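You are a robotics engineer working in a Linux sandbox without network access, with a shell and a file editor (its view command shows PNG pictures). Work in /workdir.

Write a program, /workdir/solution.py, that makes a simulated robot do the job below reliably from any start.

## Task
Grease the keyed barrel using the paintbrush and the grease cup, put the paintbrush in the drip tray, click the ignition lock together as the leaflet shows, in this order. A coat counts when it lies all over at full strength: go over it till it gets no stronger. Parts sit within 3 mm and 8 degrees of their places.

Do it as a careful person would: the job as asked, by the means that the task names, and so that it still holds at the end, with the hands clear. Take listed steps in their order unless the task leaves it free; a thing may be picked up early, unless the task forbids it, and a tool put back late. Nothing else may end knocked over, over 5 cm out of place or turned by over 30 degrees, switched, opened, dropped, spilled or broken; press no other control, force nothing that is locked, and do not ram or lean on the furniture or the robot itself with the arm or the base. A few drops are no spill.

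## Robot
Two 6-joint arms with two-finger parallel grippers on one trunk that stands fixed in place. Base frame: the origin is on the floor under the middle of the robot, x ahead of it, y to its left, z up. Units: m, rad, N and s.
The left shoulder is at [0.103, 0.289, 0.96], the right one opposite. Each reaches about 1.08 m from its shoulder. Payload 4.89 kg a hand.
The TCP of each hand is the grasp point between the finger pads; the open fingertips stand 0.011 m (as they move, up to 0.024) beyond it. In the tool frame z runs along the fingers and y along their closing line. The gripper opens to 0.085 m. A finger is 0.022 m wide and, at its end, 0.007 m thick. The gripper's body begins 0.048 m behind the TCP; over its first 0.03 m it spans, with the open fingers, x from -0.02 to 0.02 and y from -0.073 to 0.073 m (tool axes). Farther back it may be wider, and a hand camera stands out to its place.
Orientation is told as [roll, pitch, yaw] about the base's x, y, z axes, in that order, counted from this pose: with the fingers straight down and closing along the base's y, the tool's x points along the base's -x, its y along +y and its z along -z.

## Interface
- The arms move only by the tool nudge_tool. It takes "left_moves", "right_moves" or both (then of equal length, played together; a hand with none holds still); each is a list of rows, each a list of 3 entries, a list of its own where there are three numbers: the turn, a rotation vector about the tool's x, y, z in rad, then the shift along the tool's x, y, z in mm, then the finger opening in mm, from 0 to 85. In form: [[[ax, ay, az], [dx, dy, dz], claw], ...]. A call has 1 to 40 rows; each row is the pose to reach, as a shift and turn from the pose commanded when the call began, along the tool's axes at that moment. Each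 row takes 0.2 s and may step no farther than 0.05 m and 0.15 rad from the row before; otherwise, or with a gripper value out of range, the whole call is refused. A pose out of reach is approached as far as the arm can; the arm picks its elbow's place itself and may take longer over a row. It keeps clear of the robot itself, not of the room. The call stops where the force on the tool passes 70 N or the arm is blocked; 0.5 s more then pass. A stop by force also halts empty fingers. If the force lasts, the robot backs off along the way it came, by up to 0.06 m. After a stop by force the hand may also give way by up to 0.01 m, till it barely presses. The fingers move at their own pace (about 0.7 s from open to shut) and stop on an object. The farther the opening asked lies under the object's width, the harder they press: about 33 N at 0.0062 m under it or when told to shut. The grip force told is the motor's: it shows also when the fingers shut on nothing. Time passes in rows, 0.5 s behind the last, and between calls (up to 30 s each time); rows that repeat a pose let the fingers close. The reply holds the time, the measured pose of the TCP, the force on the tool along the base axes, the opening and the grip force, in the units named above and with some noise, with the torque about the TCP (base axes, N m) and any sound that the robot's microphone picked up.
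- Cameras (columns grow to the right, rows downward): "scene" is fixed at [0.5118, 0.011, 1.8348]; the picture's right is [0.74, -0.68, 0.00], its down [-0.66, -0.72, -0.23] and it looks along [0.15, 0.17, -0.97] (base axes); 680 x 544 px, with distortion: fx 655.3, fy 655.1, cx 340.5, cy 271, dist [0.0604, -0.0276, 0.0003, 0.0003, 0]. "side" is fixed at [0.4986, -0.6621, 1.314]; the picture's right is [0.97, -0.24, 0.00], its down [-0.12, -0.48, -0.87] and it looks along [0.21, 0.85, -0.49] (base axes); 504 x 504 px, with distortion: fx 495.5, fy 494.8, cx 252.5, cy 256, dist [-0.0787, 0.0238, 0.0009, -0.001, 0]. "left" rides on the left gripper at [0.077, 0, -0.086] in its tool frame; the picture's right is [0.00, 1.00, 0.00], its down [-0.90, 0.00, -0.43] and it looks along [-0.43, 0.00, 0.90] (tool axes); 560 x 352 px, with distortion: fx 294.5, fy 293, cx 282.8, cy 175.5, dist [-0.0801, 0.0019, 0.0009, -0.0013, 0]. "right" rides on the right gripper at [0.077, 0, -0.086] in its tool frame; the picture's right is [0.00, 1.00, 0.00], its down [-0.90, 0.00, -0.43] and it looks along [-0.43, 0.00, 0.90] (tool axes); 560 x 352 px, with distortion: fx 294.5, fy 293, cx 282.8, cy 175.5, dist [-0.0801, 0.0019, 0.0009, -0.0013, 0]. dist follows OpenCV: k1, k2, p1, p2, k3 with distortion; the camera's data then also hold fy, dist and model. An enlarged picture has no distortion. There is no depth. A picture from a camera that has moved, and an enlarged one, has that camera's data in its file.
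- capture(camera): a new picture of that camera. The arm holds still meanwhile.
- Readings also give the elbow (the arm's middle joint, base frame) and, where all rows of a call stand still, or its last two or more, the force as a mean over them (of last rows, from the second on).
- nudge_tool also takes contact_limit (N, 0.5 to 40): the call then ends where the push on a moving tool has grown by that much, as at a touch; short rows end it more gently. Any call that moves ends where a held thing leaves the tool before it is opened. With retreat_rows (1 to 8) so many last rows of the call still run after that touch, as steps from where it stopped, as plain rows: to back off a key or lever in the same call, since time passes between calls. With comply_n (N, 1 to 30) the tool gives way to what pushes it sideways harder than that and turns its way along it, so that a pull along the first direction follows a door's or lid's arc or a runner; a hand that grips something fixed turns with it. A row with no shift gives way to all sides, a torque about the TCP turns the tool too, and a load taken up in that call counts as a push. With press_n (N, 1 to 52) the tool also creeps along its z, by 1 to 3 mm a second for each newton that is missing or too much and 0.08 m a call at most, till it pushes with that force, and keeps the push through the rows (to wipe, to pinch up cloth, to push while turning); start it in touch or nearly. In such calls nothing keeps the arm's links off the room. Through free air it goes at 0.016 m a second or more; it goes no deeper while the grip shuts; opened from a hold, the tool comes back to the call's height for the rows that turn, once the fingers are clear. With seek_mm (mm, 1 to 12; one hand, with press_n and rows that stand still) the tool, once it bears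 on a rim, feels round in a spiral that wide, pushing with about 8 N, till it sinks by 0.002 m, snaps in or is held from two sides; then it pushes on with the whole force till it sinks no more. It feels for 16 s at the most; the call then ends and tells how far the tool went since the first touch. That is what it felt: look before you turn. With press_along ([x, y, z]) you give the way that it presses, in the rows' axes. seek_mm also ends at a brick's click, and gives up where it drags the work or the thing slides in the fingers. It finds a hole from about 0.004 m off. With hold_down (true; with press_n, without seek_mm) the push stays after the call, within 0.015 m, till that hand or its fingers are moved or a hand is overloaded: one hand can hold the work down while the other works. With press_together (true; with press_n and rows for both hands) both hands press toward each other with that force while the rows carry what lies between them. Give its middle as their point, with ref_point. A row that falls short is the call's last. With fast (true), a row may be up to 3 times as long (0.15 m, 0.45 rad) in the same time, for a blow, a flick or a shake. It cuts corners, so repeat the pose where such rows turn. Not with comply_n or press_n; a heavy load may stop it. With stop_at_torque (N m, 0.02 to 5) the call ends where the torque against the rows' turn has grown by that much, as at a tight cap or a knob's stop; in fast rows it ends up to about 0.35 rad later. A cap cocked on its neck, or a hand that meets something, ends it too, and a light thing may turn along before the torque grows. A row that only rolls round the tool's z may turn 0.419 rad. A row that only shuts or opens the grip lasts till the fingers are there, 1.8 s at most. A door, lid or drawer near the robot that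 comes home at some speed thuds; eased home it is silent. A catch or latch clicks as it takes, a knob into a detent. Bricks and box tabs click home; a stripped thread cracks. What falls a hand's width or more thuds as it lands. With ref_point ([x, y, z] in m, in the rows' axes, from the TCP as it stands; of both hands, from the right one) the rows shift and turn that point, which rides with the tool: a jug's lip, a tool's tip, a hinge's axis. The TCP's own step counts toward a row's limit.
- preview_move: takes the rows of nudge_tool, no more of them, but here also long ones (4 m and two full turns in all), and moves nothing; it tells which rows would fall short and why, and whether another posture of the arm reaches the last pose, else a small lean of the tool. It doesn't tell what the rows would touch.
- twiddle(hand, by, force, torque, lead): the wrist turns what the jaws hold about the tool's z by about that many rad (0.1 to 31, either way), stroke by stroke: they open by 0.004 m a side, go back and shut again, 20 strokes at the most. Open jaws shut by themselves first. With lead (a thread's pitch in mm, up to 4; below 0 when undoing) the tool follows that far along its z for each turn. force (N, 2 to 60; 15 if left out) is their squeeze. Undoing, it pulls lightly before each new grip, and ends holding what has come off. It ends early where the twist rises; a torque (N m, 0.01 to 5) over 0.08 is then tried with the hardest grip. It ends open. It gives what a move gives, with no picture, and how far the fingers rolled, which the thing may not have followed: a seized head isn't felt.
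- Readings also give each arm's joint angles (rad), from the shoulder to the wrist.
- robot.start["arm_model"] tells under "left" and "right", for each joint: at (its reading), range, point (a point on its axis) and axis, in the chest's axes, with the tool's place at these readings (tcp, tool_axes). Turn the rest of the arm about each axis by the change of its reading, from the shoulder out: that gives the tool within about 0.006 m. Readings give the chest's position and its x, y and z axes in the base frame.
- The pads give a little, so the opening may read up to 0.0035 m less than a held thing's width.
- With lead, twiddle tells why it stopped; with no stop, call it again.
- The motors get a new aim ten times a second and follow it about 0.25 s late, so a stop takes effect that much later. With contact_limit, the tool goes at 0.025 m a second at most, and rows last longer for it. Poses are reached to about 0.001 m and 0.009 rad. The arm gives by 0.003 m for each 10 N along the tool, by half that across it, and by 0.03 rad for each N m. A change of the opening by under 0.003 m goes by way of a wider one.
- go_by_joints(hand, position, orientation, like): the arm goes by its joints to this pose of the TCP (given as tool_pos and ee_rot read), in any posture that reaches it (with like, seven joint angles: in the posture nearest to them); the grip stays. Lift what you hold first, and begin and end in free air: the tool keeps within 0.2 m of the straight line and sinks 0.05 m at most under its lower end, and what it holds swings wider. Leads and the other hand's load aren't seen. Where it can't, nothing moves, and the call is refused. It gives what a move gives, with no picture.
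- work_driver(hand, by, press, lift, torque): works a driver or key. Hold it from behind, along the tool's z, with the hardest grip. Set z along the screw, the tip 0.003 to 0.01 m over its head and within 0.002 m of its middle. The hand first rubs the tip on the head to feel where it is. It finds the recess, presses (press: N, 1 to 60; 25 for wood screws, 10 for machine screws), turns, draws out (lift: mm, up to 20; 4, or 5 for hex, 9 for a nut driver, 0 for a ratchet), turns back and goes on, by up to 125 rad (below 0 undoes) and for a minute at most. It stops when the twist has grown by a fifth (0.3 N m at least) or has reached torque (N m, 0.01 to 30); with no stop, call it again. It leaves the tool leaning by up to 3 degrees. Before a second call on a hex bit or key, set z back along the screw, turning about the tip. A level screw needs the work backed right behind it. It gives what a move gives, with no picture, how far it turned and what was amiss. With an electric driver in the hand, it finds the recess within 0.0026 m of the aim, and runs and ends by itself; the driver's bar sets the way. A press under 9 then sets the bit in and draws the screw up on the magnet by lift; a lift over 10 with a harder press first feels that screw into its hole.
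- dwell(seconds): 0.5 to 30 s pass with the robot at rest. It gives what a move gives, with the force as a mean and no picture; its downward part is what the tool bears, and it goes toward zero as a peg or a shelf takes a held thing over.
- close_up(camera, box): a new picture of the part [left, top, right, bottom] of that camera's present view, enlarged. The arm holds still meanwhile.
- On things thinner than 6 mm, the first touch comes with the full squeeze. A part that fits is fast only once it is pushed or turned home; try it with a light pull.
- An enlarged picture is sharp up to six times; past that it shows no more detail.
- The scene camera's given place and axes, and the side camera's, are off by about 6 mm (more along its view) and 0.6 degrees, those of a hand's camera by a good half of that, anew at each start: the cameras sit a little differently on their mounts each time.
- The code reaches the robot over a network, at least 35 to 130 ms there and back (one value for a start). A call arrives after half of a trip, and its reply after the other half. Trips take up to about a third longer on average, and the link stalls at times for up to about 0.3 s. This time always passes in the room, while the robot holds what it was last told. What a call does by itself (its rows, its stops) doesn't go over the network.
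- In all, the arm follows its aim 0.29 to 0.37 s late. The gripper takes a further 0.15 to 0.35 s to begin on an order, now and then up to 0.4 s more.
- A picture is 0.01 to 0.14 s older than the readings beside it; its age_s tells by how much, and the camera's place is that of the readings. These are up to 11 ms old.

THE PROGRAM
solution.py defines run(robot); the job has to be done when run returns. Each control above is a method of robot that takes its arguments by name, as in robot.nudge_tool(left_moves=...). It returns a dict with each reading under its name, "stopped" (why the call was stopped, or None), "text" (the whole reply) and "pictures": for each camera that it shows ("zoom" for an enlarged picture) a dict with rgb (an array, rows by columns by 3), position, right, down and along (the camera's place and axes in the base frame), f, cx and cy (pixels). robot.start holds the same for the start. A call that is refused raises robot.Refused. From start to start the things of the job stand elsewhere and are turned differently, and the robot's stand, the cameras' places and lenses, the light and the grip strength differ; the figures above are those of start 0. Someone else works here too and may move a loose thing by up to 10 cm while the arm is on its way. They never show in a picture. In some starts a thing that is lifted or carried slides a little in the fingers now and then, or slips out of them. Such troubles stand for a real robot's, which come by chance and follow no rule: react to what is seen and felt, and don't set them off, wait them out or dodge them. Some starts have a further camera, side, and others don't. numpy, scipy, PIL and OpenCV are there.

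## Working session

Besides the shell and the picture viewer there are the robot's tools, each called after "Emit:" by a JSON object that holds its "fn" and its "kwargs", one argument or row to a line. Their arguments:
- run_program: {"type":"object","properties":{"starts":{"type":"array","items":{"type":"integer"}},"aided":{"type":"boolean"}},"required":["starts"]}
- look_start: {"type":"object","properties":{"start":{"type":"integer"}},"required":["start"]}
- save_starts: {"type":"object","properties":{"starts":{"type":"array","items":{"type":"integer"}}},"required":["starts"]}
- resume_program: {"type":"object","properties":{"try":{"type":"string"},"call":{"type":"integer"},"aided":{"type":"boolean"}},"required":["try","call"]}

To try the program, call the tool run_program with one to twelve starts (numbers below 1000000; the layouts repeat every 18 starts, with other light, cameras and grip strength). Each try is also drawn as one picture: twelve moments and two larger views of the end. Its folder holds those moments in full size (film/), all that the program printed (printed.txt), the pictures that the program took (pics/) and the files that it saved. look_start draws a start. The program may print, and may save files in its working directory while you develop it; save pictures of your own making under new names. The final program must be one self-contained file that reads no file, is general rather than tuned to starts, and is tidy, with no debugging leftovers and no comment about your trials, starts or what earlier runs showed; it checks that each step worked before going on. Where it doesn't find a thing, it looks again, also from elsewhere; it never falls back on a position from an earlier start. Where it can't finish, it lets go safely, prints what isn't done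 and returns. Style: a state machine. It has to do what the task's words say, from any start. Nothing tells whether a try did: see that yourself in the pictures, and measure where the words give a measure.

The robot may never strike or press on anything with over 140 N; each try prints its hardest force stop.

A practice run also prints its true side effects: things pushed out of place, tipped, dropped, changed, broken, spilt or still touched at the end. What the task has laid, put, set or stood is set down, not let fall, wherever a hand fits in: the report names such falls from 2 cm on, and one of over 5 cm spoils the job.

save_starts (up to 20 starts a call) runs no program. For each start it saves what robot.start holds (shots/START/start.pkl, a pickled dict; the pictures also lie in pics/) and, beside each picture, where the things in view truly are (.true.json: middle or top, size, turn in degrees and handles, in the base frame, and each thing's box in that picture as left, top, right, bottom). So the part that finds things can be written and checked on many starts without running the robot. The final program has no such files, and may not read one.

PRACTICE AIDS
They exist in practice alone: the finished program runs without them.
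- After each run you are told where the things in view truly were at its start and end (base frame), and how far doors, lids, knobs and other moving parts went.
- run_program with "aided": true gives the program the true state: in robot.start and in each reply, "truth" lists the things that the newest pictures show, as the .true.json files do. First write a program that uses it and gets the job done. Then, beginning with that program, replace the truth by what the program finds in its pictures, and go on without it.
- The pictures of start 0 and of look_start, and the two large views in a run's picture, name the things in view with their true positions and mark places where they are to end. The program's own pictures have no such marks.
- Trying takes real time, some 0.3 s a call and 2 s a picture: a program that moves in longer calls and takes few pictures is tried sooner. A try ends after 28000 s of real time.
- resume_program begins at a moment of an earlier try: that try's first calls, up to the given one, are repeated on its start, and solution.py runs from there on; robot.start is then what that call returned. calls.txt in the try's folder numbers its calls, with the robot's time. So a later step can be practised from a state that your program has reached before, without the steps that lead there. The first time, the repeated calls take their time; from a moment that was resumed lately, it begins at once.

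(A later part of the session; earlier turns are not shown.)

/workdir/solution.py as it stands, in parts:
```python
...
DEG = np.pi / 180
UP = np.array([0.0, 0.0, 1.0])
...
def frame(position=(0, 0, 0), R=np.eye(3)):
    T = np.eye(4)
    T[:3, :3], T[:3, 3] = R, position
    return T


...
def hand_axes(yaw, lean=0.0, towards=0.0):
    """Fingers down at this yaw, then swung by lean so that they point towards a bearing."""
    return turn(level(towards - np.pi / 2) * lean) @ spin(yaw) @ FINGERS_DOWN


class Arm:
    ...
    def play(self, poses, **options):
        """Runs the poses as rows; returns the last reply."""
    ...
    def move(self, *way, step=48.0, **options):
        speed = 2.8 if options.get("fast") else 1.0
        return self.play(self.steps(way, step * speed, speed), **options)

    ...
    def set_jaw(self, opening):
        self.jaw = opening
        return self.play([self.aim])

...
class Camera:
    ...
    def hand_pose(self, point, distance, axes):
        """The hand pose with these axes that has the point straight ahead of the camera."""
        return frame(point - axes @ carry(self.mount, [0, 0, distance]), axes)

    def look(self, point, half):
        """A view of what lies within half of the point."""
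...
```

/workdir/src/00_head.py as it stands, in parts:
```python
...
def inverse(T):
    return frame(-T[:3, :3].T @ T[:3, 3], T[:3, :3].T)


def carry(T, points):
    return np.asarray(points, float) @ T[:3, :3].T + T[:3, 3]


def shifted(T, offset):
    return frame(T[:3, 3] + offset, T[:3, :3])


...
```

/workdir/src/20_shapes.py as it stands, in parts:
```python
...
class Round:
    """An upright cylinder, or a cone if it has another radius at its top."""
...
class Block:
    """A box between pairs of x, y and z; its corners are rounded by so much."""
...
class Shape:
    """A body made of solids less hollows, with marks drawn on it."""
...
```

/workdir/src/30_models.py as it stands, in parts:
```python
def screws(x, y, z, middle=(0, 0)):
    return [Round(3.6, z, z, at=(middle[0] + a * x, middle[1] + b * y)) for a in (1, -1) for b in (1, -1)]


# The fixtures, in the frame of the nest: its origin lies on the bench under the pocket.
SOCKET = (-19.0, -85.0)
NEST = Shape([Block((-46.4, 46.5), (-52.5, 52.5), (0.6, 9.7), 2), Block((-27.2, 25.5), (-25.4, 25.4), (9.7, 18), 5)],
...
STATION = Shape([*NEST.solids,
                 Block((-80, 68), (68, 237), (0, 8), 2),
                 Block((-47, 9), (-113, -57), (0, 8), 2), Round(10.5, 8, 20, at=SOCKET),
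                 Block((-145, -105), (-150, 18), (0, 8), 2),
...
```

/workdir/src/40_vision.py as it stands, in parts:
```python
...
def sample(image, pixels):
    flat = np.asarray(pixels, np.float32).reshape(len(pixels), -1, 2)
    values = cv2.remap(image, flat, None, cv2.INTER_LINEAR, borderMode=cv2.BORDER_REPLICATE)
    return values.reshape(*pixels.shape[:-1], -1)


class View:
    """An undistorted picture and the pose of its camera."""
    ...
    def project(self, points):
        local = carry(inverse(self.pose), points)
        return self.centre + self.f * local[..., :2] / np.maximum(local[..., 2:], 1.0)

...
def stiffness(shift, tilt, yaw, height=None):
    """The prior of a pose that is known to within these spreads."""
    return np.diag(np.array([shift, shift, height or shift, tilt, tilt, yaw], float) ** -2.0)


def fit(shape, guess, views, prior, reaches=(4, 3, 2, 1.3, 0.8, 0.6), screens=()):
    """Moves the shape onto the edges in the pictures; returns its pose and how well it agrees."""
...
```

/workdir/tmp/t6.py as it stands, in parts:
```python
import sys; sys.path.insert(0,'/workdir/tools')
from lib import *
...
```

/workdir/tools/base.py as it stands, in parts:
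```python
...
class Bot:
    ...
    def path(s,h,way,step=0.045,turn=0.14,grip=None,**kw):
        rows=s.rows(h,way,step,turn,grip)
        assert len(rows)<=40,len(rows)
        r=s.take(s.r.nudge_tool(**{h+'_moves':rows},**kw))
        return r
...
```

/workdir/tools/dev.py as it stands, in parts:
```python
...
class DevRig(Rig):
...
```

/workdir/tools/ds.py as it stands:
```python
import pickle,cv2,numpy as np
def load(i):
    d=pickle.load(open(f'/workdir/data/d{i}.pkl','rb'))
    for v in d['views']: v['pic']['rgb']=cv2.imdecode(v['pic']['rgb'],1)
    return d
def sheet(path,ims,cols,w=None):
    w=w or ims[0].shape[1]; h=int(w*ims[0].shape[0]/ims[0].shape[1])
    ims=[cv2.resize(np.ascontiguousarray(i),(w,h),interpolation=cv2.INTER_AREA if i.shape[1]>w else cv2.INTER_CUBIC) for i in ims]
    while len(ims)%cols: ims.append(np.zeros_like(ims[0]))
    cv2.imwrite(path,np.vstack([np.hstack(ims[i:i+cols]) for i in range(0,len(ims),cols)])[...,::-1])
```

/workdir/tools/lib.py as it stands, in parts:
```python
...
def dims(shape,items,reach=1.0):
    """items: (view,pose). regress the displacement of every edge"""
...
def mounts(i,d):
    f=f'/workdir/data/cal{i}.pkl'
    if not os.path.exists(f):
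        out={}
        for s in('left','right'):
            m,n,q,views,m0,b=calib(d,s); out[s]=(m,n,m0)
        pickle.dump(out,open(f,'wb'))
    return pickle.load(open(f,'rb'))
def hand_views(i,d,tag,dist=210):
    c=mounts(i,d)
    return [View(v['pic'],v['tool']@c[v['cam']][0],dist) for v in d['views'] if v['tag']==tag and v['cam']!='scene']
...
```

View /workdir/tmp/a.png

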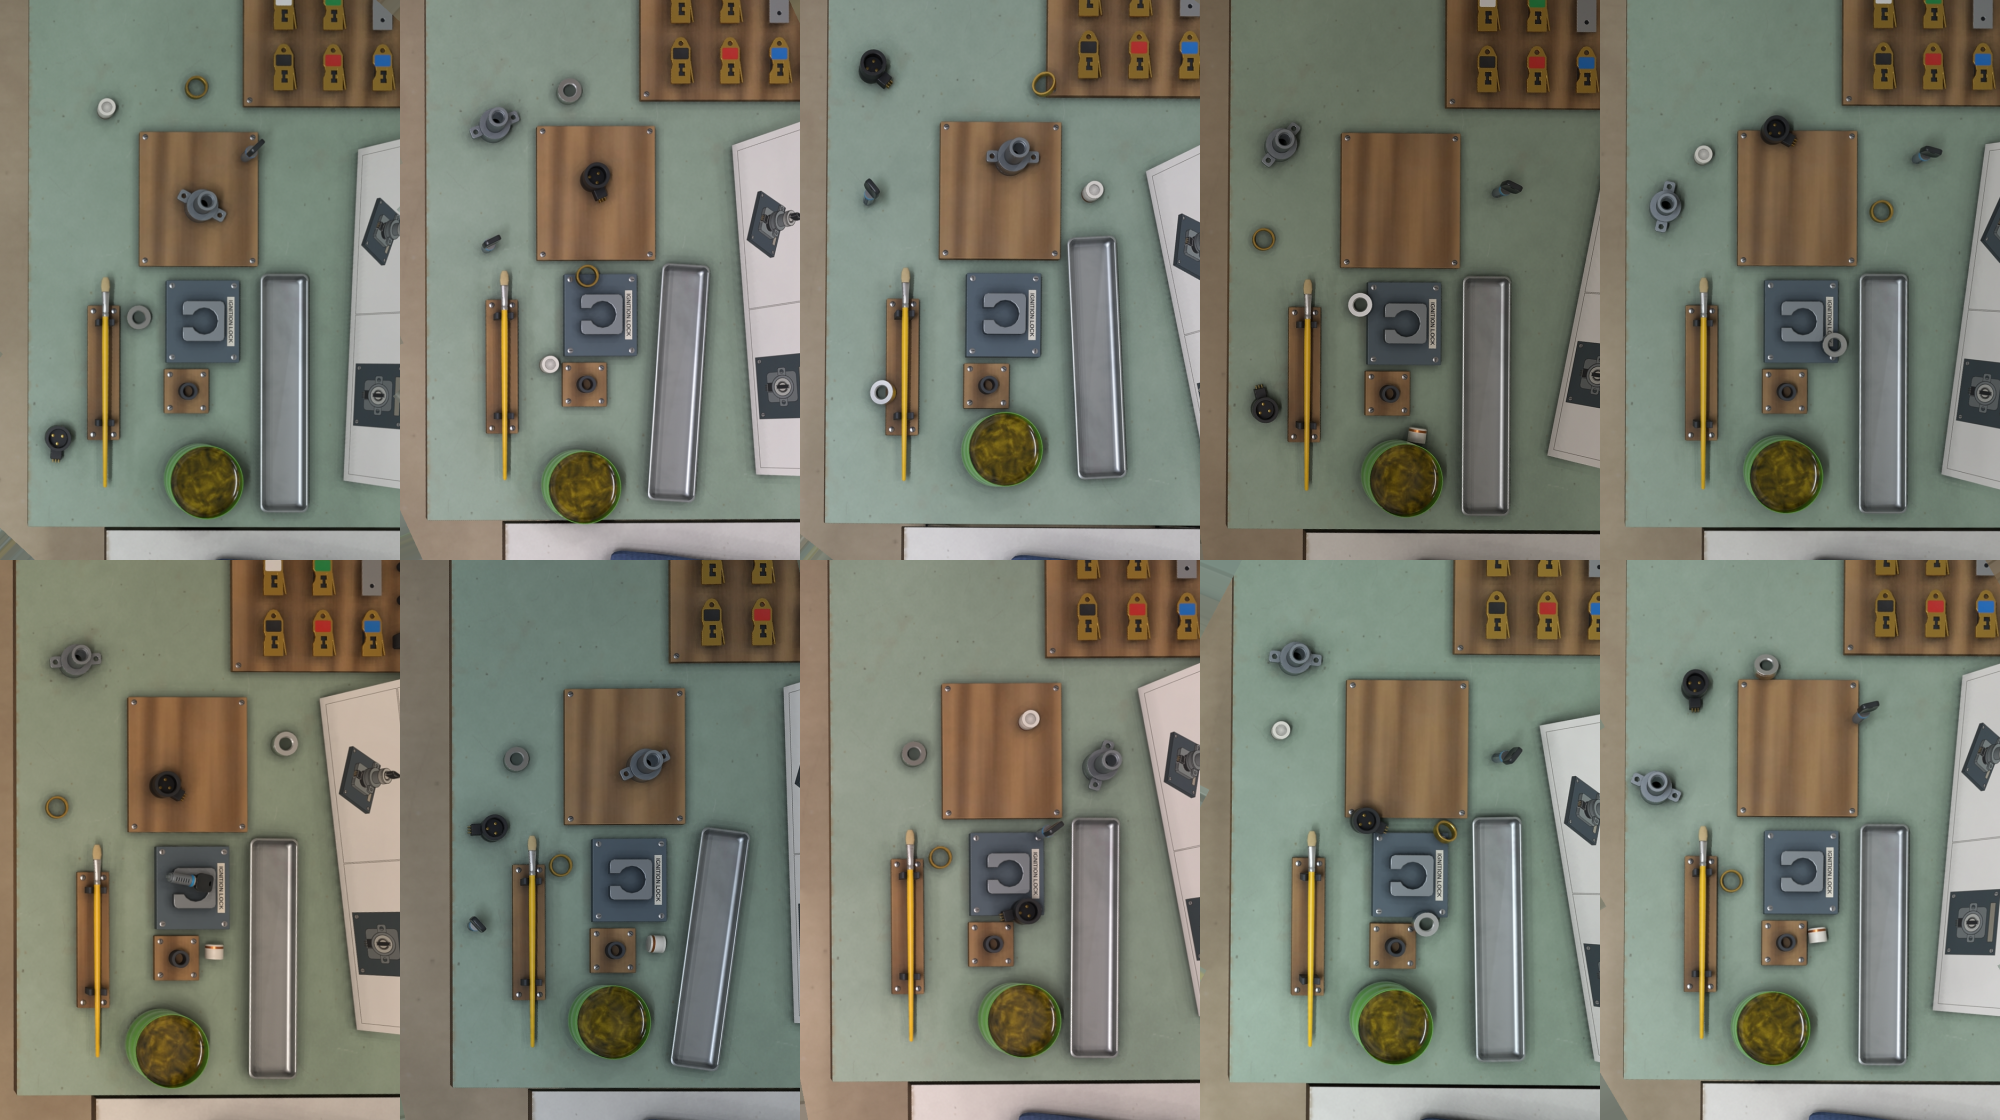

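View /workdir/tmp/b.png

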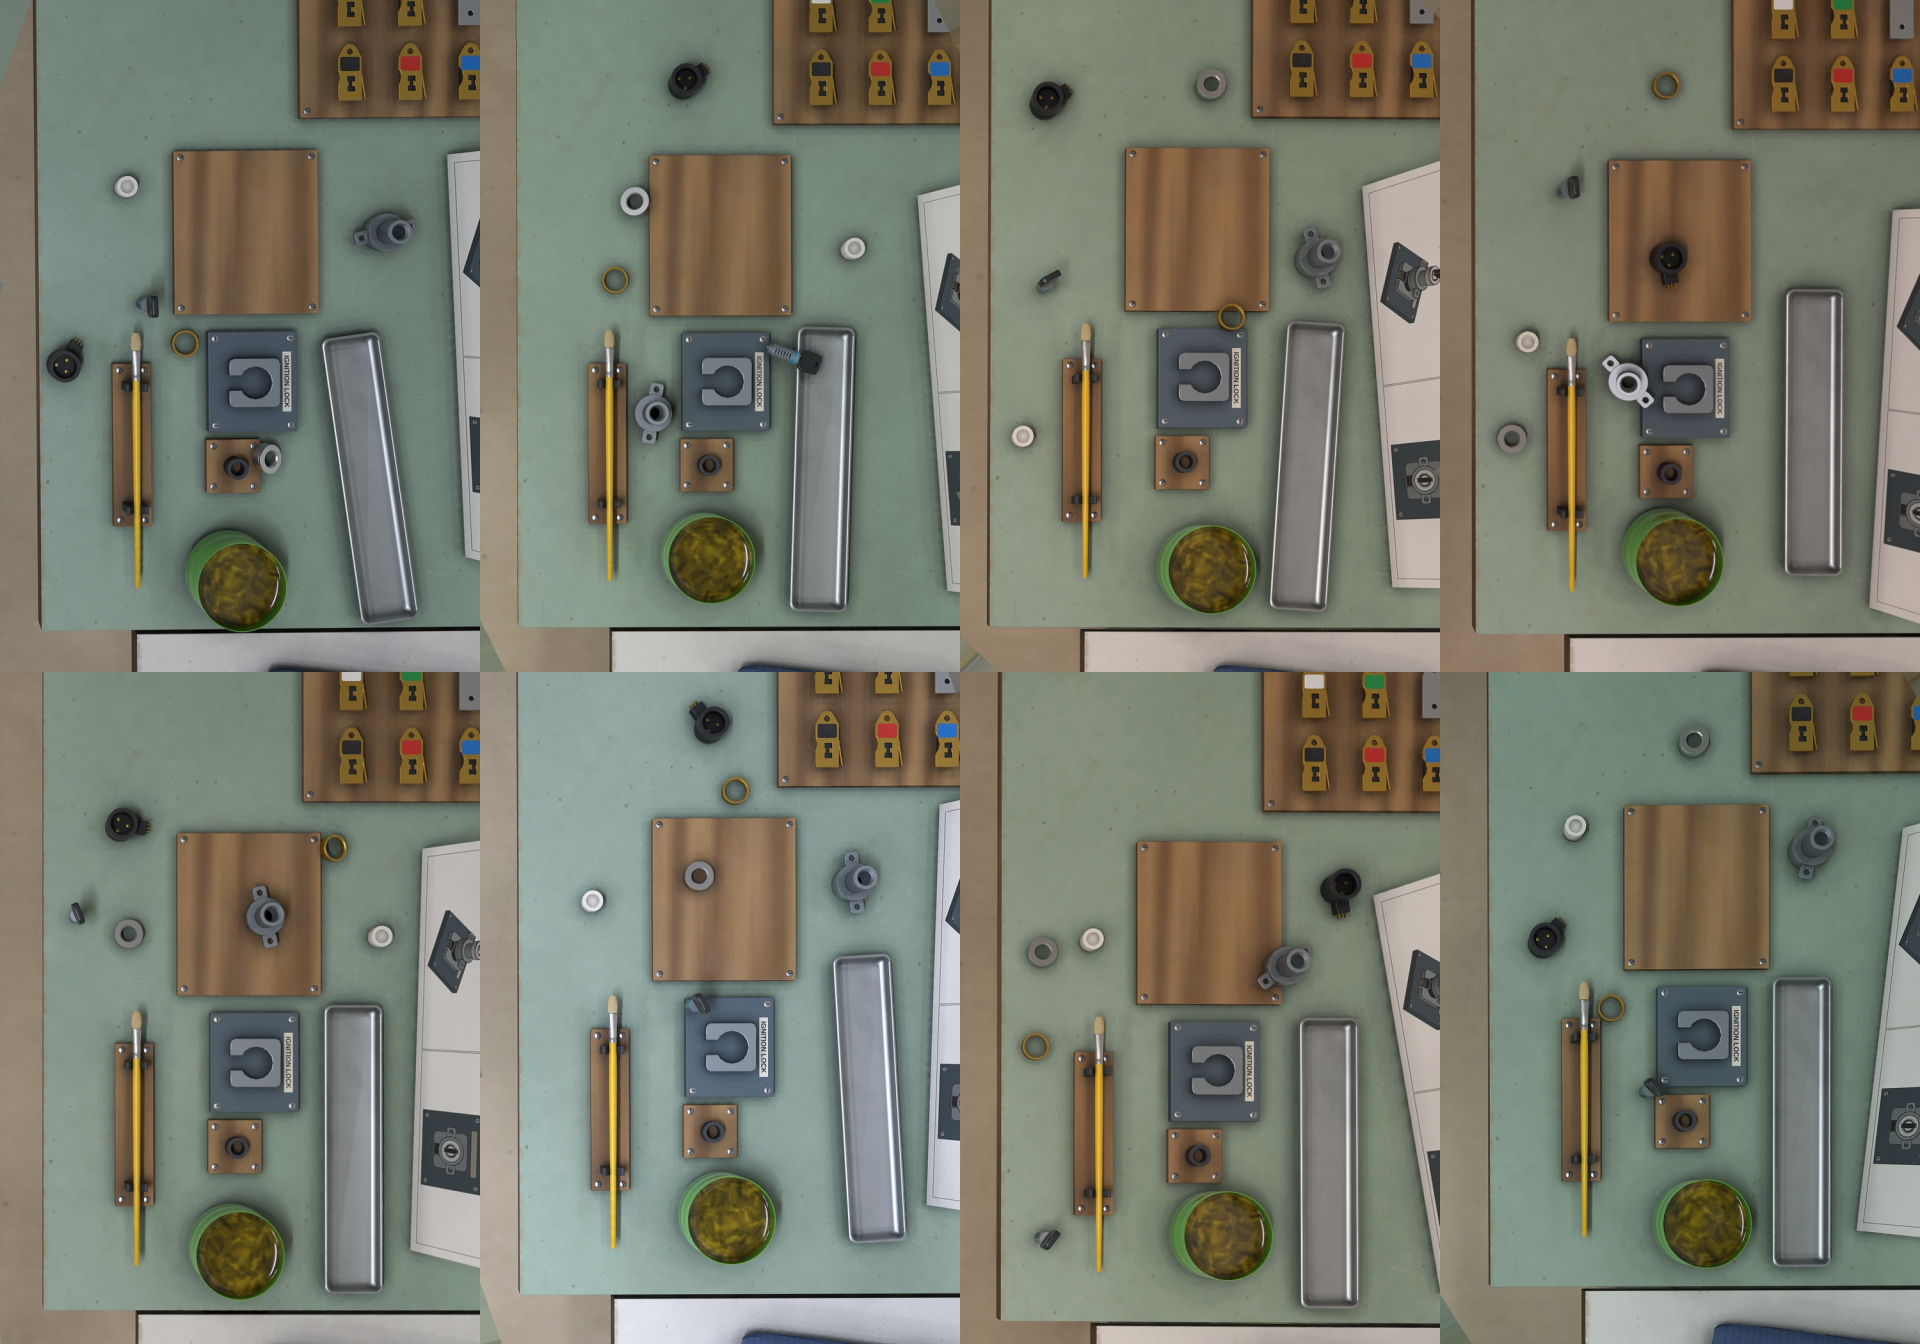

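```bash
cd /workdir; python3 - <<'E'
import re
s=open('src/30_models.py').read()
s=s.replace("SOCKET = (-19.0, -85.0)","SOCKET = (-19.7, -86.5)")
s=s.replace("Block((-80, 68), (68, 237), (0, 8), 2)","Block((-80, 68), (70.5, 237), (0, 8), 2)")
s=s.replace("Block((-47, 9), (-113, -57), (0, 8), 2), Round(10.5, 8, 20, at=SOCKET)","Block((-48, 8.5), (-114.5, -58.5), (0, 8), 2), Round(10.2, 8, 20, at=SOCKET)")
open('src/30_models.py','w').write(s)
E
python3 tmp/t6.py 1 | cut -c1-120
```

```text
S0 x=-46.4 y=-52.5                   n=   145 w=0.45 dx dy=[0.08 0.16] inl=0.55
S0 x=-46.4 z=0.6                     n=  3456 w=0.55 dx dz=[-0.26 -0.05] inl=0.48
S0 y=-52.5 z=0.6                     n=  2724 w=0.41 dy dz=[ 0.22 -1.17] inl=0.34
S0 x=-46.4 z=9.7                     n=  4929 w=0.47 dx dz=[-0.04 -0.26] inl=0.53
S0 y=-52.5 z=9.7                     n=  4665 w=0.52 dy dz=[ 0.16 -0.19] inl=0.51
S0 x=-46.4 y=52.5                    n=   148 w=0.55 dx dy=[ 0.04 -0.36] inl=0.51
S0 y=52.5 z=0.6                      n=  1846 w=0.54 dy dz=[0.21 1.22] inl=0.58
S0 y=52.5 z=9.7                      n=  4320 w=0.42 dy dz=[-0.05 -0.21] inl=0.45
S0 x=46.5 y=-52.5                    n=   109 w=0.49 dx dy=[-0.42 -0.01] inl=0.60
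S0 x=46.5 z=9.7                      n=  5040 w=0.47 dx dz=[ 0.07 -0.54] inl=0.54
S0 x=46.5 y=52.5                     n=   102 w=0.44 dx dy=[-0.2  0.1] inl=0.48
S1 x=-27.2 z=9.7                     n=   945 w=0.43 dx dz=[-0.11  0.04] inl=0.48
S1 y=-25.4 z=9.7                     n=  1325 w=0.43 dy dz=[-0.06  0.57] inl=0.45
S1 x=-27.2 z=18.0                    n=  1260 w=0.74 dx dz=[-0.13 -0.43] inl=0.59
S1 y=-25.4 z=18.0                    n=  2191 w=0.72 dy dz=[ 0.1 -0.4] inl=0.53
S1 y=25.4 z=9.7                      n=   918 w=0.41 dy dz=[0. 0.] inl=0.46
S1 y=25.4 z=18.0                     n=  2022 w=0.70 dy dz=[ 0.03 -0.25] inl=0.63
S1 x=25.5 z=18.0                     n=  1986 w=0.72 dx dz=[-0.23  0.25] inl=0.54
S2 x=-80.0 y=70.5                    n=    90 w=0.56 dx dy=[-0.52  0.21] inl=0.48
S2 x=-80.0 z=0.0                     n=   649 w=0.26 dx dz=[ 0.56 -0.  ] inl=0.28
S2 y=70.5 z=0.0                      n=  5037 w=0.62 dy dz=[0.47 0.42] inl=0.47
S2 x=-80.0 z=8.0                     n=   716 w=0.23 dx dz=[-0.37  0.55] inl=0.29
S2 y=70.5 z=8.0                      n=  5326 w=0.63 dy dz=[ 0.48 -0.53] inl=0.46
S2 x=68.0 y=70.5                     n=   170 w=0.51 dx dy=[0.94 0.27] inl=0.31
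S2 x=68.0 z=8.0                      n=  1382 w=0.30 dx dz=[0.41 0.62] inl=0.27
S3 x=-48.0 y=-114.5                  n=    46 w=0.36 dx dy=[ 0.19 -1.49] inl=0.67
S3 x=-48.0 z=0.0                     n=  1135 w=0.56 dx dz=[-0.01 -0.02] inl=0.28
S3 y=-114.5 z=0.0                    n=   364 w=0.45 dy dz=[-1.12  0.31] inl=0.44
S3 x=-48.0 z=8.0                     n=  1504 w=0.55 dx dz=[-0.7   0.44] inl=0.32
S3 y=-114.5 z=8.0                    n=  1314 w=0.39 dy dz=[-1.26 -0.45] inl=0.38
S3 x=-48.0 y=-58.5                   n=   177 w=0.51 dx dy=[ 0.18 -1.15] inl=0.29
S3 y=-58.5 z=0.0                     n=   608 w=0.50 dy dz=[-0.18 -0.41] inl=0.45
S3 y=-58.5 z=8.0                     n=  2489 w=0.49 dy dz=[-1.22  0.34] inl=0.38
S3 x=8.5 y=-114.5                    n=    36 w=0.35 dx dy=[ 0.03 -0.8 ] inl=0.21
S3 x=8.5 z=8.0                       n=  2290 w=0.51 dx dz=[-0.04 -1.02] inl=0.30
S3 x=8.5 y=-58.5                     n=   139 w=0.32 dx dy=[-0.57 -0.02] inl=0.37
S4 r10.2 z8 at(-19.7, -86.5)         n=  1221 w=0.55 dr dz=[-0.14  0.31] inl=0.18
S4 r10.2 z20 at(-19.7, -86.5)        n=  1969 w=0.55 dr dz=[-0.6   0.17] inl=0.20
S4 flank r10.2                       n=   675 w=0.39 dr=[-0.53] inl=0.20
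S5 x=-145.0 y=-150.0                 n=    31 w=0.70 dx dy=[-0.09 -0.05] inl=0.75
S5 x=-145.0 z=0.0                    n=  1188 w=0.63 dx dz=[ 0.62 -1.64] inl=0.54
S5 x=-145.0 z=8.0                    n=  1188 w=0.65 dx dz=[ 0.31 -2.02] inl=0.50
S5 y=-150.0 z=8.0                    n=   252 w=0.37 dy dz=[-0.39  0.03] inl=0.67
S5 x=-145.0 y=18.0                   n=    36 w=0.60 dx dy=[-0.16 -0.07] inl=0.06
S5 y=18.0 z=8.0                      n=   268 w=0.24 dy dz=[-0.36 -0.2 ] inl=0.21
S5 x=-105.0 z=0.0                    n=   887 w=0.54 dx dz=[1.24 0.07] inl=0.42
S5 x=-105.0 z=8.0                    n=  1549 w=0.44 dx dz=[-0.52  0.63] inl=0.33
S5 x=-105.0 y=18.0                   n=    44 w=0.59 dx dy=[-0.47  0.09] inl=0.43
S6 x=-137.0 y=-8.5                   n=   108 w=0.47 dx dy=[-0.59  0.41] inl=0.16
S6 x=-137.0 z=8.0                    n=    72 w=0.49 dx dz=[0.85 0.24] inl=0.57
S6 y=-8.5 z=8.0                      n=   144 w=0.12 dy dz=[-0.37 -0.14] inl=0.33
S6 x=-137.0 z=28.0                   n=    72 w=0.21 dx dz=[0.89 0.35] inl=0.33
S6 y=-8.5 z=28.0                     n=   144 w=0.20 dy dz=[-0.21 -0.1 ] inl=0.28
S6 x=-137.0 y=-0.5                   n=   108 w=0.65 dx dy=[-0.38  1.12] inl=0.57
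S6 y=-0.5 z=28.0                     n=   144 w=0.20 dy dz=[0.28 0.1 ] inl=0.26
S6 x=-113.0 y=-8.5                   n=   108 w=0.45 dx dy=[0.06 0.38] inl=0.41
S6 x=-113.0 z=28.0                   n=    72 w=0.53 dx dz=[-0.35 -0.2 ] inl=0.28
S7 x=-137.0 y=-136.5                 n=   108 w=0.15 dx dy=[-0.03 -0.03] inl=0.38
S7 x=-137.0 z=8.0                    n=    72 w=0.49 dx dz=[0.85 0.24] inl=0.57
S7 x=-137.0 z=28.0                   n=    72 w=0.21 dx dz=[0.89 0.35] inl=0.33
S7 y=-136.5 z=28.0                   n=   144 w=0.12 dy dz=[-0.03  0.04] inl=0.37
S7 x=-137.0 y=-128.5                 n=   108 w=0.05 dx dy=[-0.07 -0.05] inl=0.24
S7 y=-128.5 z=8.0                    n=   110 w=0.05 dy dz=[-0.06 -0.01] inl=0.21
S7 y=-128.5 z=28.0                   n=   144 w=0.07 dy dz=[-0.19 -0.02] inl=0.23
S7 x=-113.0 y=-136.5                 n=    39 w=0.08 dx dy=[-0.01 -0.09] inl=0.46
S7 x=-113.0 z=28.0                   n=    72 w=0.53 dx dz=[-0.35 -0.2 ] inl=0.28
S7 x=-113.0 y=-128.5                 n=    97 w=0.04 dx dy=[-0.02 -0.16] inl=0.42
H0 r16.9 z9.7 at(0.0, 0.0)           n=  2500 w=0.45 dr dz=[ 0.18 -0.36] inl=0.37
H0 r16.9 z18 at(0.0, 0.0)            n=  4316 w=0.75 dr dz=[-0.1  -0.35] inl=0.58
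H1 x=-27.2 y=-8.0                    n=   344 w=0.51 dx dy=[-0.08  0.06] inl=0.57
H1 x=-27.2 z=9.7                     n=   945 w=0.43 dx dz=[-0.11  0.04] inl=0.48
H1 y=-8.0 z=9.7                      n=   270 w=0.50 dy dz=[ 0.05 -0.27] inl=0.65
H1 x=-27.2 z=18.0                    n=  1260 w=0.74 dx dz=[-0.13 -0.43] inl=0.59
H1 y=-8.0 z=18.0                     n=   630 w=0.71 dy dz=[ 0.12 -0.33] inl=0.50
H1 x=-27.2 y=8.0                     n=   342 w=0.40 dx dy=[0.   0.09] inl=0.44
H1 y=8.0 z=9.7                       n=   360 w=0.47 dy dz=[-0.21  0.39] inl=0.46
H1 y=8.0 z=18.0                      n=   630 w=0.71 dy dz=[ 0.07 -0.55] inl=0.46
H2 r7.0 z8 at(-19.7, -86.5)          n=   369 w=0.55 dr dz=[0.05 0.06] inl=0.18
H2 r7.0 z20 at(-19.7, -86.5)         n=  1305 w=0.61 dr dz=[0.23 0.09] inl=0.13
M0 x=31.0 z=10.3                     n=  2337 w=0.75 dx dz=[-0.17 -0.33] inl=0.63
M0 y=-31.5 z=10.3                    n=   377 w=0.74 dy dz=[ 0.04 -0.32] inl=0.54
M0 y=31.5 z=10.3                     n=   375 w=0.75 dy dz=[ 0.08 -0.28] inl=0.60
M0 x=40.3 z=10.3                     n=  3150 w=0.75 dx dz=[-0.24 -0.27] inl=0.55
M1 r3.6 z10.4 at(39.5, 46)           n=  1006 w=0.58 dr dz=[-0.05 -0.23] inl=0.45
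M2 r3.6 z10.4 at(39.5, -46)          n=  1008 w=0.58 dr dz=[-0.05 -0.18] inl=0.43
M3 r3.6 z10.4 at(-39.5, 46)          n=   984 w=0.56 dr dz=[-0.13 -0.31] inl=0.41
M4 r3.6 z10.4 at(-39.5, -46)         n=   964 w=0.56 dr dz=[-0.17 -0.33] inl=0.43
M6 r3.6 z8.3 at(61.5, 74.5)          n=   710 w=0.41 dr dz=[0.34 0.03] inl=0.29
M8 r3.6 z8.3 at(-73.5, 74.5)         n=   389 w=0.40 dr dz=[ 0.31 -0.48] inl=0.28
M9 r3.6 z8.3 at(1.8000000000000007, -65.0) n=  1006 w=0.45 dr dz=[-0.02  0.28] inl=0.25
M10 r3.6 z8.3 at(1.8000000000000007, -108.0) n=   640 w=0.40 dr dz=[-0.1   0.14] inl=0.19
M11 r3.6 z8.3 at(-41.2, -65.0)       n=   763 w=0.45 dr dz=[ 0.26 -0.11] inl=0.19
M12 r3.6 z8.3 at(-41.2, -108.0)      n=   403 w=0.41 dr dz=[-0.38  0.85] inl=0.22
M13 r3.6 z8.3 at(-111.5, 11.5)       n=   166 w=0.35 dr dz=[-0.9   0.52] inl=0.27
M14 r3.6 z8.3 at(-111.5, -143.5)     n=   144 w=0.49 dr dz=[-0.33 -0.44] inl=0.30
M15 r3.6 z8.3 at(-138.5, 11.5)       n=   144 w=0.38 dr dz=[-0.84  0.34] inl=0.17
M16 r3.6 z8.3 at(-138.5, -143.5)     n=   144 w=0.57 dr dz=[-0.54 -0.21] inl=0.47
cup
S0 r42.0 z0 at(0.0, 0.0)             n=  1529 w=0.43 dr dz=[0.41 1.11] inl=0.27
S0 r44.5 z52 at(0.0, 0.0)            n=  3263 w=0.63 dr dz=[-0.25 -0.02] inl=0.38
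S0 flank r42                         n=   662 w=0.44 dr=[0.04] inl=0.22
H0 r42.0 z38 at(0.0, 0.0)            n=  1903 w=0.42 dr dz=[ 0.12 -0.74] inl=0.23
H0 r43.0 z52 at(0.0, 0.0)            n=  3218 w=0.63 dr dz=[0.39 0.7 ] inl=0.33
tray
S0 x=-29.0 z=0.0                     n=  6316 w=0.33 dx dz=[-0.92  1.87] inl=0.35
S0 x=-29.0 z=14.0                    n=  6083 w=0.70 dx dz=[-0.01 -0.14] inl=0.54
S0 y=-149.0 z=14.0                   n=   247 w=0.47 dy dz=[0.01 0.11] inl=0.51
S0 y=149.0 z=0.0                     n=   244 w=0.68 dy dz=[0.3  0.73] inl=0.21
S0 y=149.0 z=14.0                    n=   850 w=0.42 dy dz=[ 0.02 -0.37] inl=0.39
S0 x=29.0 z=0.0                      n=   416 w=0.36 dx dz=[0.4  1.58] inl=0.54
S0 x=29.0 z=14.0                     n=  3142 w=0.65 dx dz=[-0.12 -0.05] inl=0.59
H0 x=-26.0 z=4.0                     n=   215 w=0.66 dx dz=[-0.08 -0.03] inl=0.93
H0 y=-146.0 z=4.0                    n=   222 w=0.30 dy dz=[0.32 0.32] inl=0.41
H0 x=-26.0 z=14.0                    n=  5911 w=0.42 dx dz=[ 0.13 -1.49] inl=0.31
H0 y=-146.0 z=14.0                   n=   209 w=0.38 dy dz=[-0.07  0.56] inl=0.38
H0 y=146.0 z=4.0                     n=   605 w=0.22 dy dz=[ 0.46 -0.17] inl=0.22
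H0 y=146.0 z=14.0                    n=   732 w=0.31 dy dz=[0.39 0.82] inl=0.23
H0 x=26.0 z=4.0                      n=  3769 w=0.60 dx dz=[0.32 0.07] inl=0.41
H0 x=26.0 z=14.0                     n=  3287 w=0.55 dx dz=[ 0.53 -0.21] inl=0.45
brush
S0 r4.5 z0 at(0.0, 0.0)              n=   144 w=0.32 dr dz=[-1.25 -0.07] inl=0.39
S0 r4.5 z18 at(0.0, 0.0)             n=   180 w=0.36 dr dz=[-0.36 -0.35] inl=0.32
S0 flank r4.5                        n=   324 w=0.40 dr=[-0.29] inl=0.34
S1 r4.0 z18 at(0.0, 0.0)             n=   126 w=0.41 dr dz=[-0.27 -0.55] inl=0.32
S1 flank r4                          n=   540 w=0.46 dr=[-0.08] inl=0.29
S2 r2.2 z261 at(0.0, 0.0)            n=   100 w=0.55 dr dz=[-0.86  0.2 ] inl=0.49
S2 flank r4                          n=  3852 w=0.72 dr=[0.34] inl=0.42
```

```bash
cd /workdir; sed -i 's/print(.cal.,a.side,n\[:3,3\],q,.MOUNT.*; return n/print("cal",a.side,n[:3,3],q); return n/' tools/dev.py
cat > tools/e8.py <<'E'
def run(robot):
    rig=DevRig(robot); L,R=rig.left,rig.right; out=[]
    P=np.array([520,130,1000.])
    ax=hand_axes(90*DEG,64.5*DEG,90*DEG)
    R.move(R.camera.hand_pose(P,380,ax),fast=True)
    for yaw,ws in((-90,(85,50,36,20,8)),(0,(36,)),(90,(36,))):
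        L.jaw=ws[0]; L.move(frame(P-UP*40,hand_axes(yaw*DEG)))
        for w in ws:
            L.set_jaw(w); L.play([L.aim])
            for pt,h in((P+UP*30,150),(P-UP*25,60)):
                v=R.camera.look(pt,h); out.append((yaw,w,L.opening,dict(rgb=v.rgb.astype(np.uint8),f=v.f,cx=v.centre[0],cy=v.centre[1]),v.pose,L.pose))
    pickle.dump(out,open('out.pkl','wb'))
E
cat src/*.py tools/dev.py tools/e8.py > solution.py
```

```text
(no output)
```

Emit:
{"fn": "run_program", "kwargs": {
  "starts": [0],
  "aided": true
}}

```text
start 0: the program ran to its end; ended at 30 s after 32 calls; force stops 0; side effects: none; picture: runs/023_start0/film.png
truly, at the start (base frame, m): paintbrush middle [0.641, 0.006, 0.765], turned 90.0 degrees; keyed barrel middle [0.819, 0.29, 0.778], turned 135.0 degrees; grease cup middle [0.761, -0.115, 0.766], turned 47.0 degrees; drip tray top [0.868, -0.007, 0.744], turned -90.0 degrees; switch base middle [0.582, -0.072, 0.752], turned -4.0 degrees; contact rotor middle [0.643, 0.351, 0.749], turned -116.0 degrees; detent ring middle [0.758, 0.38, 0.744], turned 26.0 degrees; ignition housing middle [0.762, 0.227, 0.769], turned 152.0 degrees; face cap middle [0.685, 0.088, 0.745], turned 173.0 degrees
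truly, at the end (base frame, m): paintbrush middle [0.641, 0.006, 0.765], turned 90.0 degrees; keyed barrel middle [0.819, 0.29, 0.778], turned 135.0 degrees; grease cup middle [0.761, -0.115, 0.766], turned 47.0 degrees; drip tray top [0.868, -0.007, 0.744], turned -90.0 degrees; switch base middle [0.582, -0.072, 0.752], turned -4.0 degrees; contact rotor middle [0.643, 0.351, 0.749], turned -116.0 degrees; detent ring middle [0.758, 0.38, 0.744], turned 26.0 degrees; ignition housing middle [0.762, 0.227, 0.769], turned 152.0 degrees; face cap middle [0.685, 0.088, 0.745], turned 173.0 degrees; drip tray middle [0.868, -0.007, 0.747], turned -90.0 degrees
```

```bash
cd /workdir; cp runs/023_start0/out.pkl data/hand.pkl; cat > tmp/t7.py <<'E'
import sys; sys.path.insert(0,'/workdir/tools')
from lib import *
O=pickle.load(open('data/hand.pkl','rb'))
def rect(rec,ax,half,z0,z1,s,off=0):
    yaw,w,wr,pic,cp,T=rec; v=View(pic,cp,380)
    u,z=np.meshgrid(np.arange(-half,half,1/s),np.arange(z0,z1,1/s))
    P=np.zeros(u.shape+(3,)); P[...,ax]=u; P[...,2]=z; P[...,1-ax]=off
    im=sample(v.rgb,v.project(carry(T,P))); im=(255*(im/255)**.6).astype(np.uint8).copy()
    g=10 if half<80 else 20
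    for k in range(-200,200,g):
        cv2.line(im,(int((k+half)*s),0),(int((k+half)*s),9999),(255,0,0) if k==0 else (0,200,255),1); cv2.putText(im,str(k),(int((k+half)*s)+1,10),0,.35,(255,255,0))
        cv2.line(im,(0,int((k-z0)*s)),(9999,int((k-z0)*s)),(255,0,0) if k==0 else (0,200,255),1); cv2.putText(im,str(k),(0,int((k-z0)*s)-1),0,.35,(255,255,0))
    print(yaw,w,wr,carry(inverse(T),cp[:3,3]))
    return im
A=[rect(O[k],1,70,-75,35,4.5,0) for k in(1,3,5,7,9)]+[rect(O[11],0,70,-75,35,4.5,0)]
sheet('tmp/a.png',A,3)
sheet('tmp/b.png',[rect(O[0],1,130,-220,40,2.5),rect(O[10],0,130,-220,40,2.5),rect(O[12],1,130,-220,40,2.5,70)],3)
SOC=Shape([Block((-28,28),(-28,28),(0,8),2),Round(10.2,8,20)],[Round(7,8,20)],screws(21.5,21.5,8.3))
it=[];E=[]
for i in range(18):
    d=load(i); vs=hand_views(i,d,'nest')+hand_views(i,d,'brush',300)+hand_views(i,d,'tray',330); n=mounts(i,d)['left'][1]
    p,q=fit(SOC,shifted(n,[*SOCKET,0]),vs,stiffness(3,.001,.01,.3)); E.append(np.r_[p[:3,3]-n[:3,3],q]); it+=[(v,p) for v in vs]
print(np.array(E)); dims(SOC,it,1.5)
E
python3 tmp/t7.py | cut -c1-110
```

```text
-90 85 85.2 [-379.29   -0.31  -42.99]
-90 50 50.4 [-379.19   -0.31  -42.99]
-90 36 36.5 [-379.19   -0.31  -42.99]
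-90 20 20.2 [-379.19   -0.31  -42.99]
-90 8 8.9 [-379.19   -0.31  -42.99]
0 36 35.7 [   1.25 -376.74  -39.01]
-90 85 85.2 [-379.29   -0.31  -42.99]
0 36 35.7 [   1.25 -376.74  -39.01]
90 36 35.7 [377.43   1.05 -38.02]
[[-19.71 -88.86  -0.08   0.27]
 [-19.83 -88.75   0.06   0.32]
 [-20.13 -88.37   0.09   0.33]
 [-20.35 -88.85   0.01   0.27]
 [-20.63 -88.62   0.05   0.31]
 [-19.93 -88.73  -0.01   0.35]
 [-20.26 -88.16   0.48   0.33]
 [-20.02 -88.59   0.43   0.31]
 [-20.75 -88.6    0.01   0.28]
 [-20.32 -88.41   0.14   0.31]
 [-19.92 -88.82  -0.11   0.32]
 [-19.32 -88.78   0.39   0.23]
 [-19.88 -88.76   0.11   0.29]
 [-19.7  -88.82   0.02   0.35]
 [-20.5  -88.85  -0.24   0.31]
 [-20.69 -88.88  -0.2    0.35]
 [-19.76 -88.25   0.29   0.35]
 [-19.87 -88.6    0.26   0.29]]
S0 x=-28.0 y=-28.0                   n=    64 w=0.40 dx dy=[-0.16  0.6 ] inl=0.50
S0 x=-28.0 z=0.0                     n=  1854 w=0.53 dx dz=[-0.09  0.48] inl=0.46
S0 y=-28.0 z=0.0                     n=   642 w=0.46 dy dz=[0.58 0.51] inl=0.35
S0 x=-28.0 z=8.0                     n=  2255 w=0.54 dx dz=[-0.2   0.03] inl=0.41
S0 y=-28.0 z=8.0                     n=  1715 w=0.39 dy dz=[0.59 0.64] inl=0.39
S0 x=-28.0 y=28.0                    n=   262 w=0.65 dx dy=[-0.15  0.03] inl=0.48
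S0 y=28.0 z=0.0                      n=  2477 w=0.70 dy dz=[-0.32 -0.01] inl=0.50
S0 y=28.0 z=8.0                      n=  4420 w=0.69 dy dz=[-0.06 -0.26] inl=0.61
S0 x=28.0 y=-28.0                    n=    53 w=0.43 dx dy=[-0.01  0.14] inl=0.42
S0 x=28.0 z=0.0                      n=    34 w=0.64 dx dz=[0.05 0.03] inl=0.94
S0 x=28.0 z=8.0                      n=  3836 w=0.50 dx dz=[-0.03 -0.05] inl=0.44
S0 x=28.0 y=28.0                     n=   222 w=0.51 dx dy=[-0.03 -0.42] inl=0.50
S1 r10.2 z8 at(0.0, 0.0)             n=  2087 w=0.67 dr dz=[0.47 0.39] inl=0.53
S1 r10.2 z20 at(0.0, 0.0)            n=  3235 w=0.52 dr dz=[0.36 0.83] inl=0.38
S1 flank r10.2                       n=  1159 w=0.51 dr=[0.42] inl=0.38
H0 r7.0 z8 at(0.0, 0.0)              n=   498 w=0.51 dr dz=[0.17 0.31] inl=0.34
H0 r7.0 z20 at(0.0, 0.0)             n=  2184 w=0.64 dr dz=[-0.27  0.7 ] inl=0.46
M0 r3.6 z8.3 at(21.5, 21.5)          n=  1941 w=0.49 dr dz=[-0.23  0.11] inl=0.37
M1 r3.6 z8.3 at(21.5, -21.5)         n=   979 w=0.40 dr dz=[-0.16  0.1 ] inl=0.30
M2 r3.6 z8.3 at(-21.5, 21.5)         n=  1452 w=0.53 dr dz=[-0.29  0.3 ] inl=0.32
M3 r3.6 z8.3 at(-21.5, -21.5)        n=   492 w=0.35 dr dz=[-0.22  0.43] inl=0.30
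```

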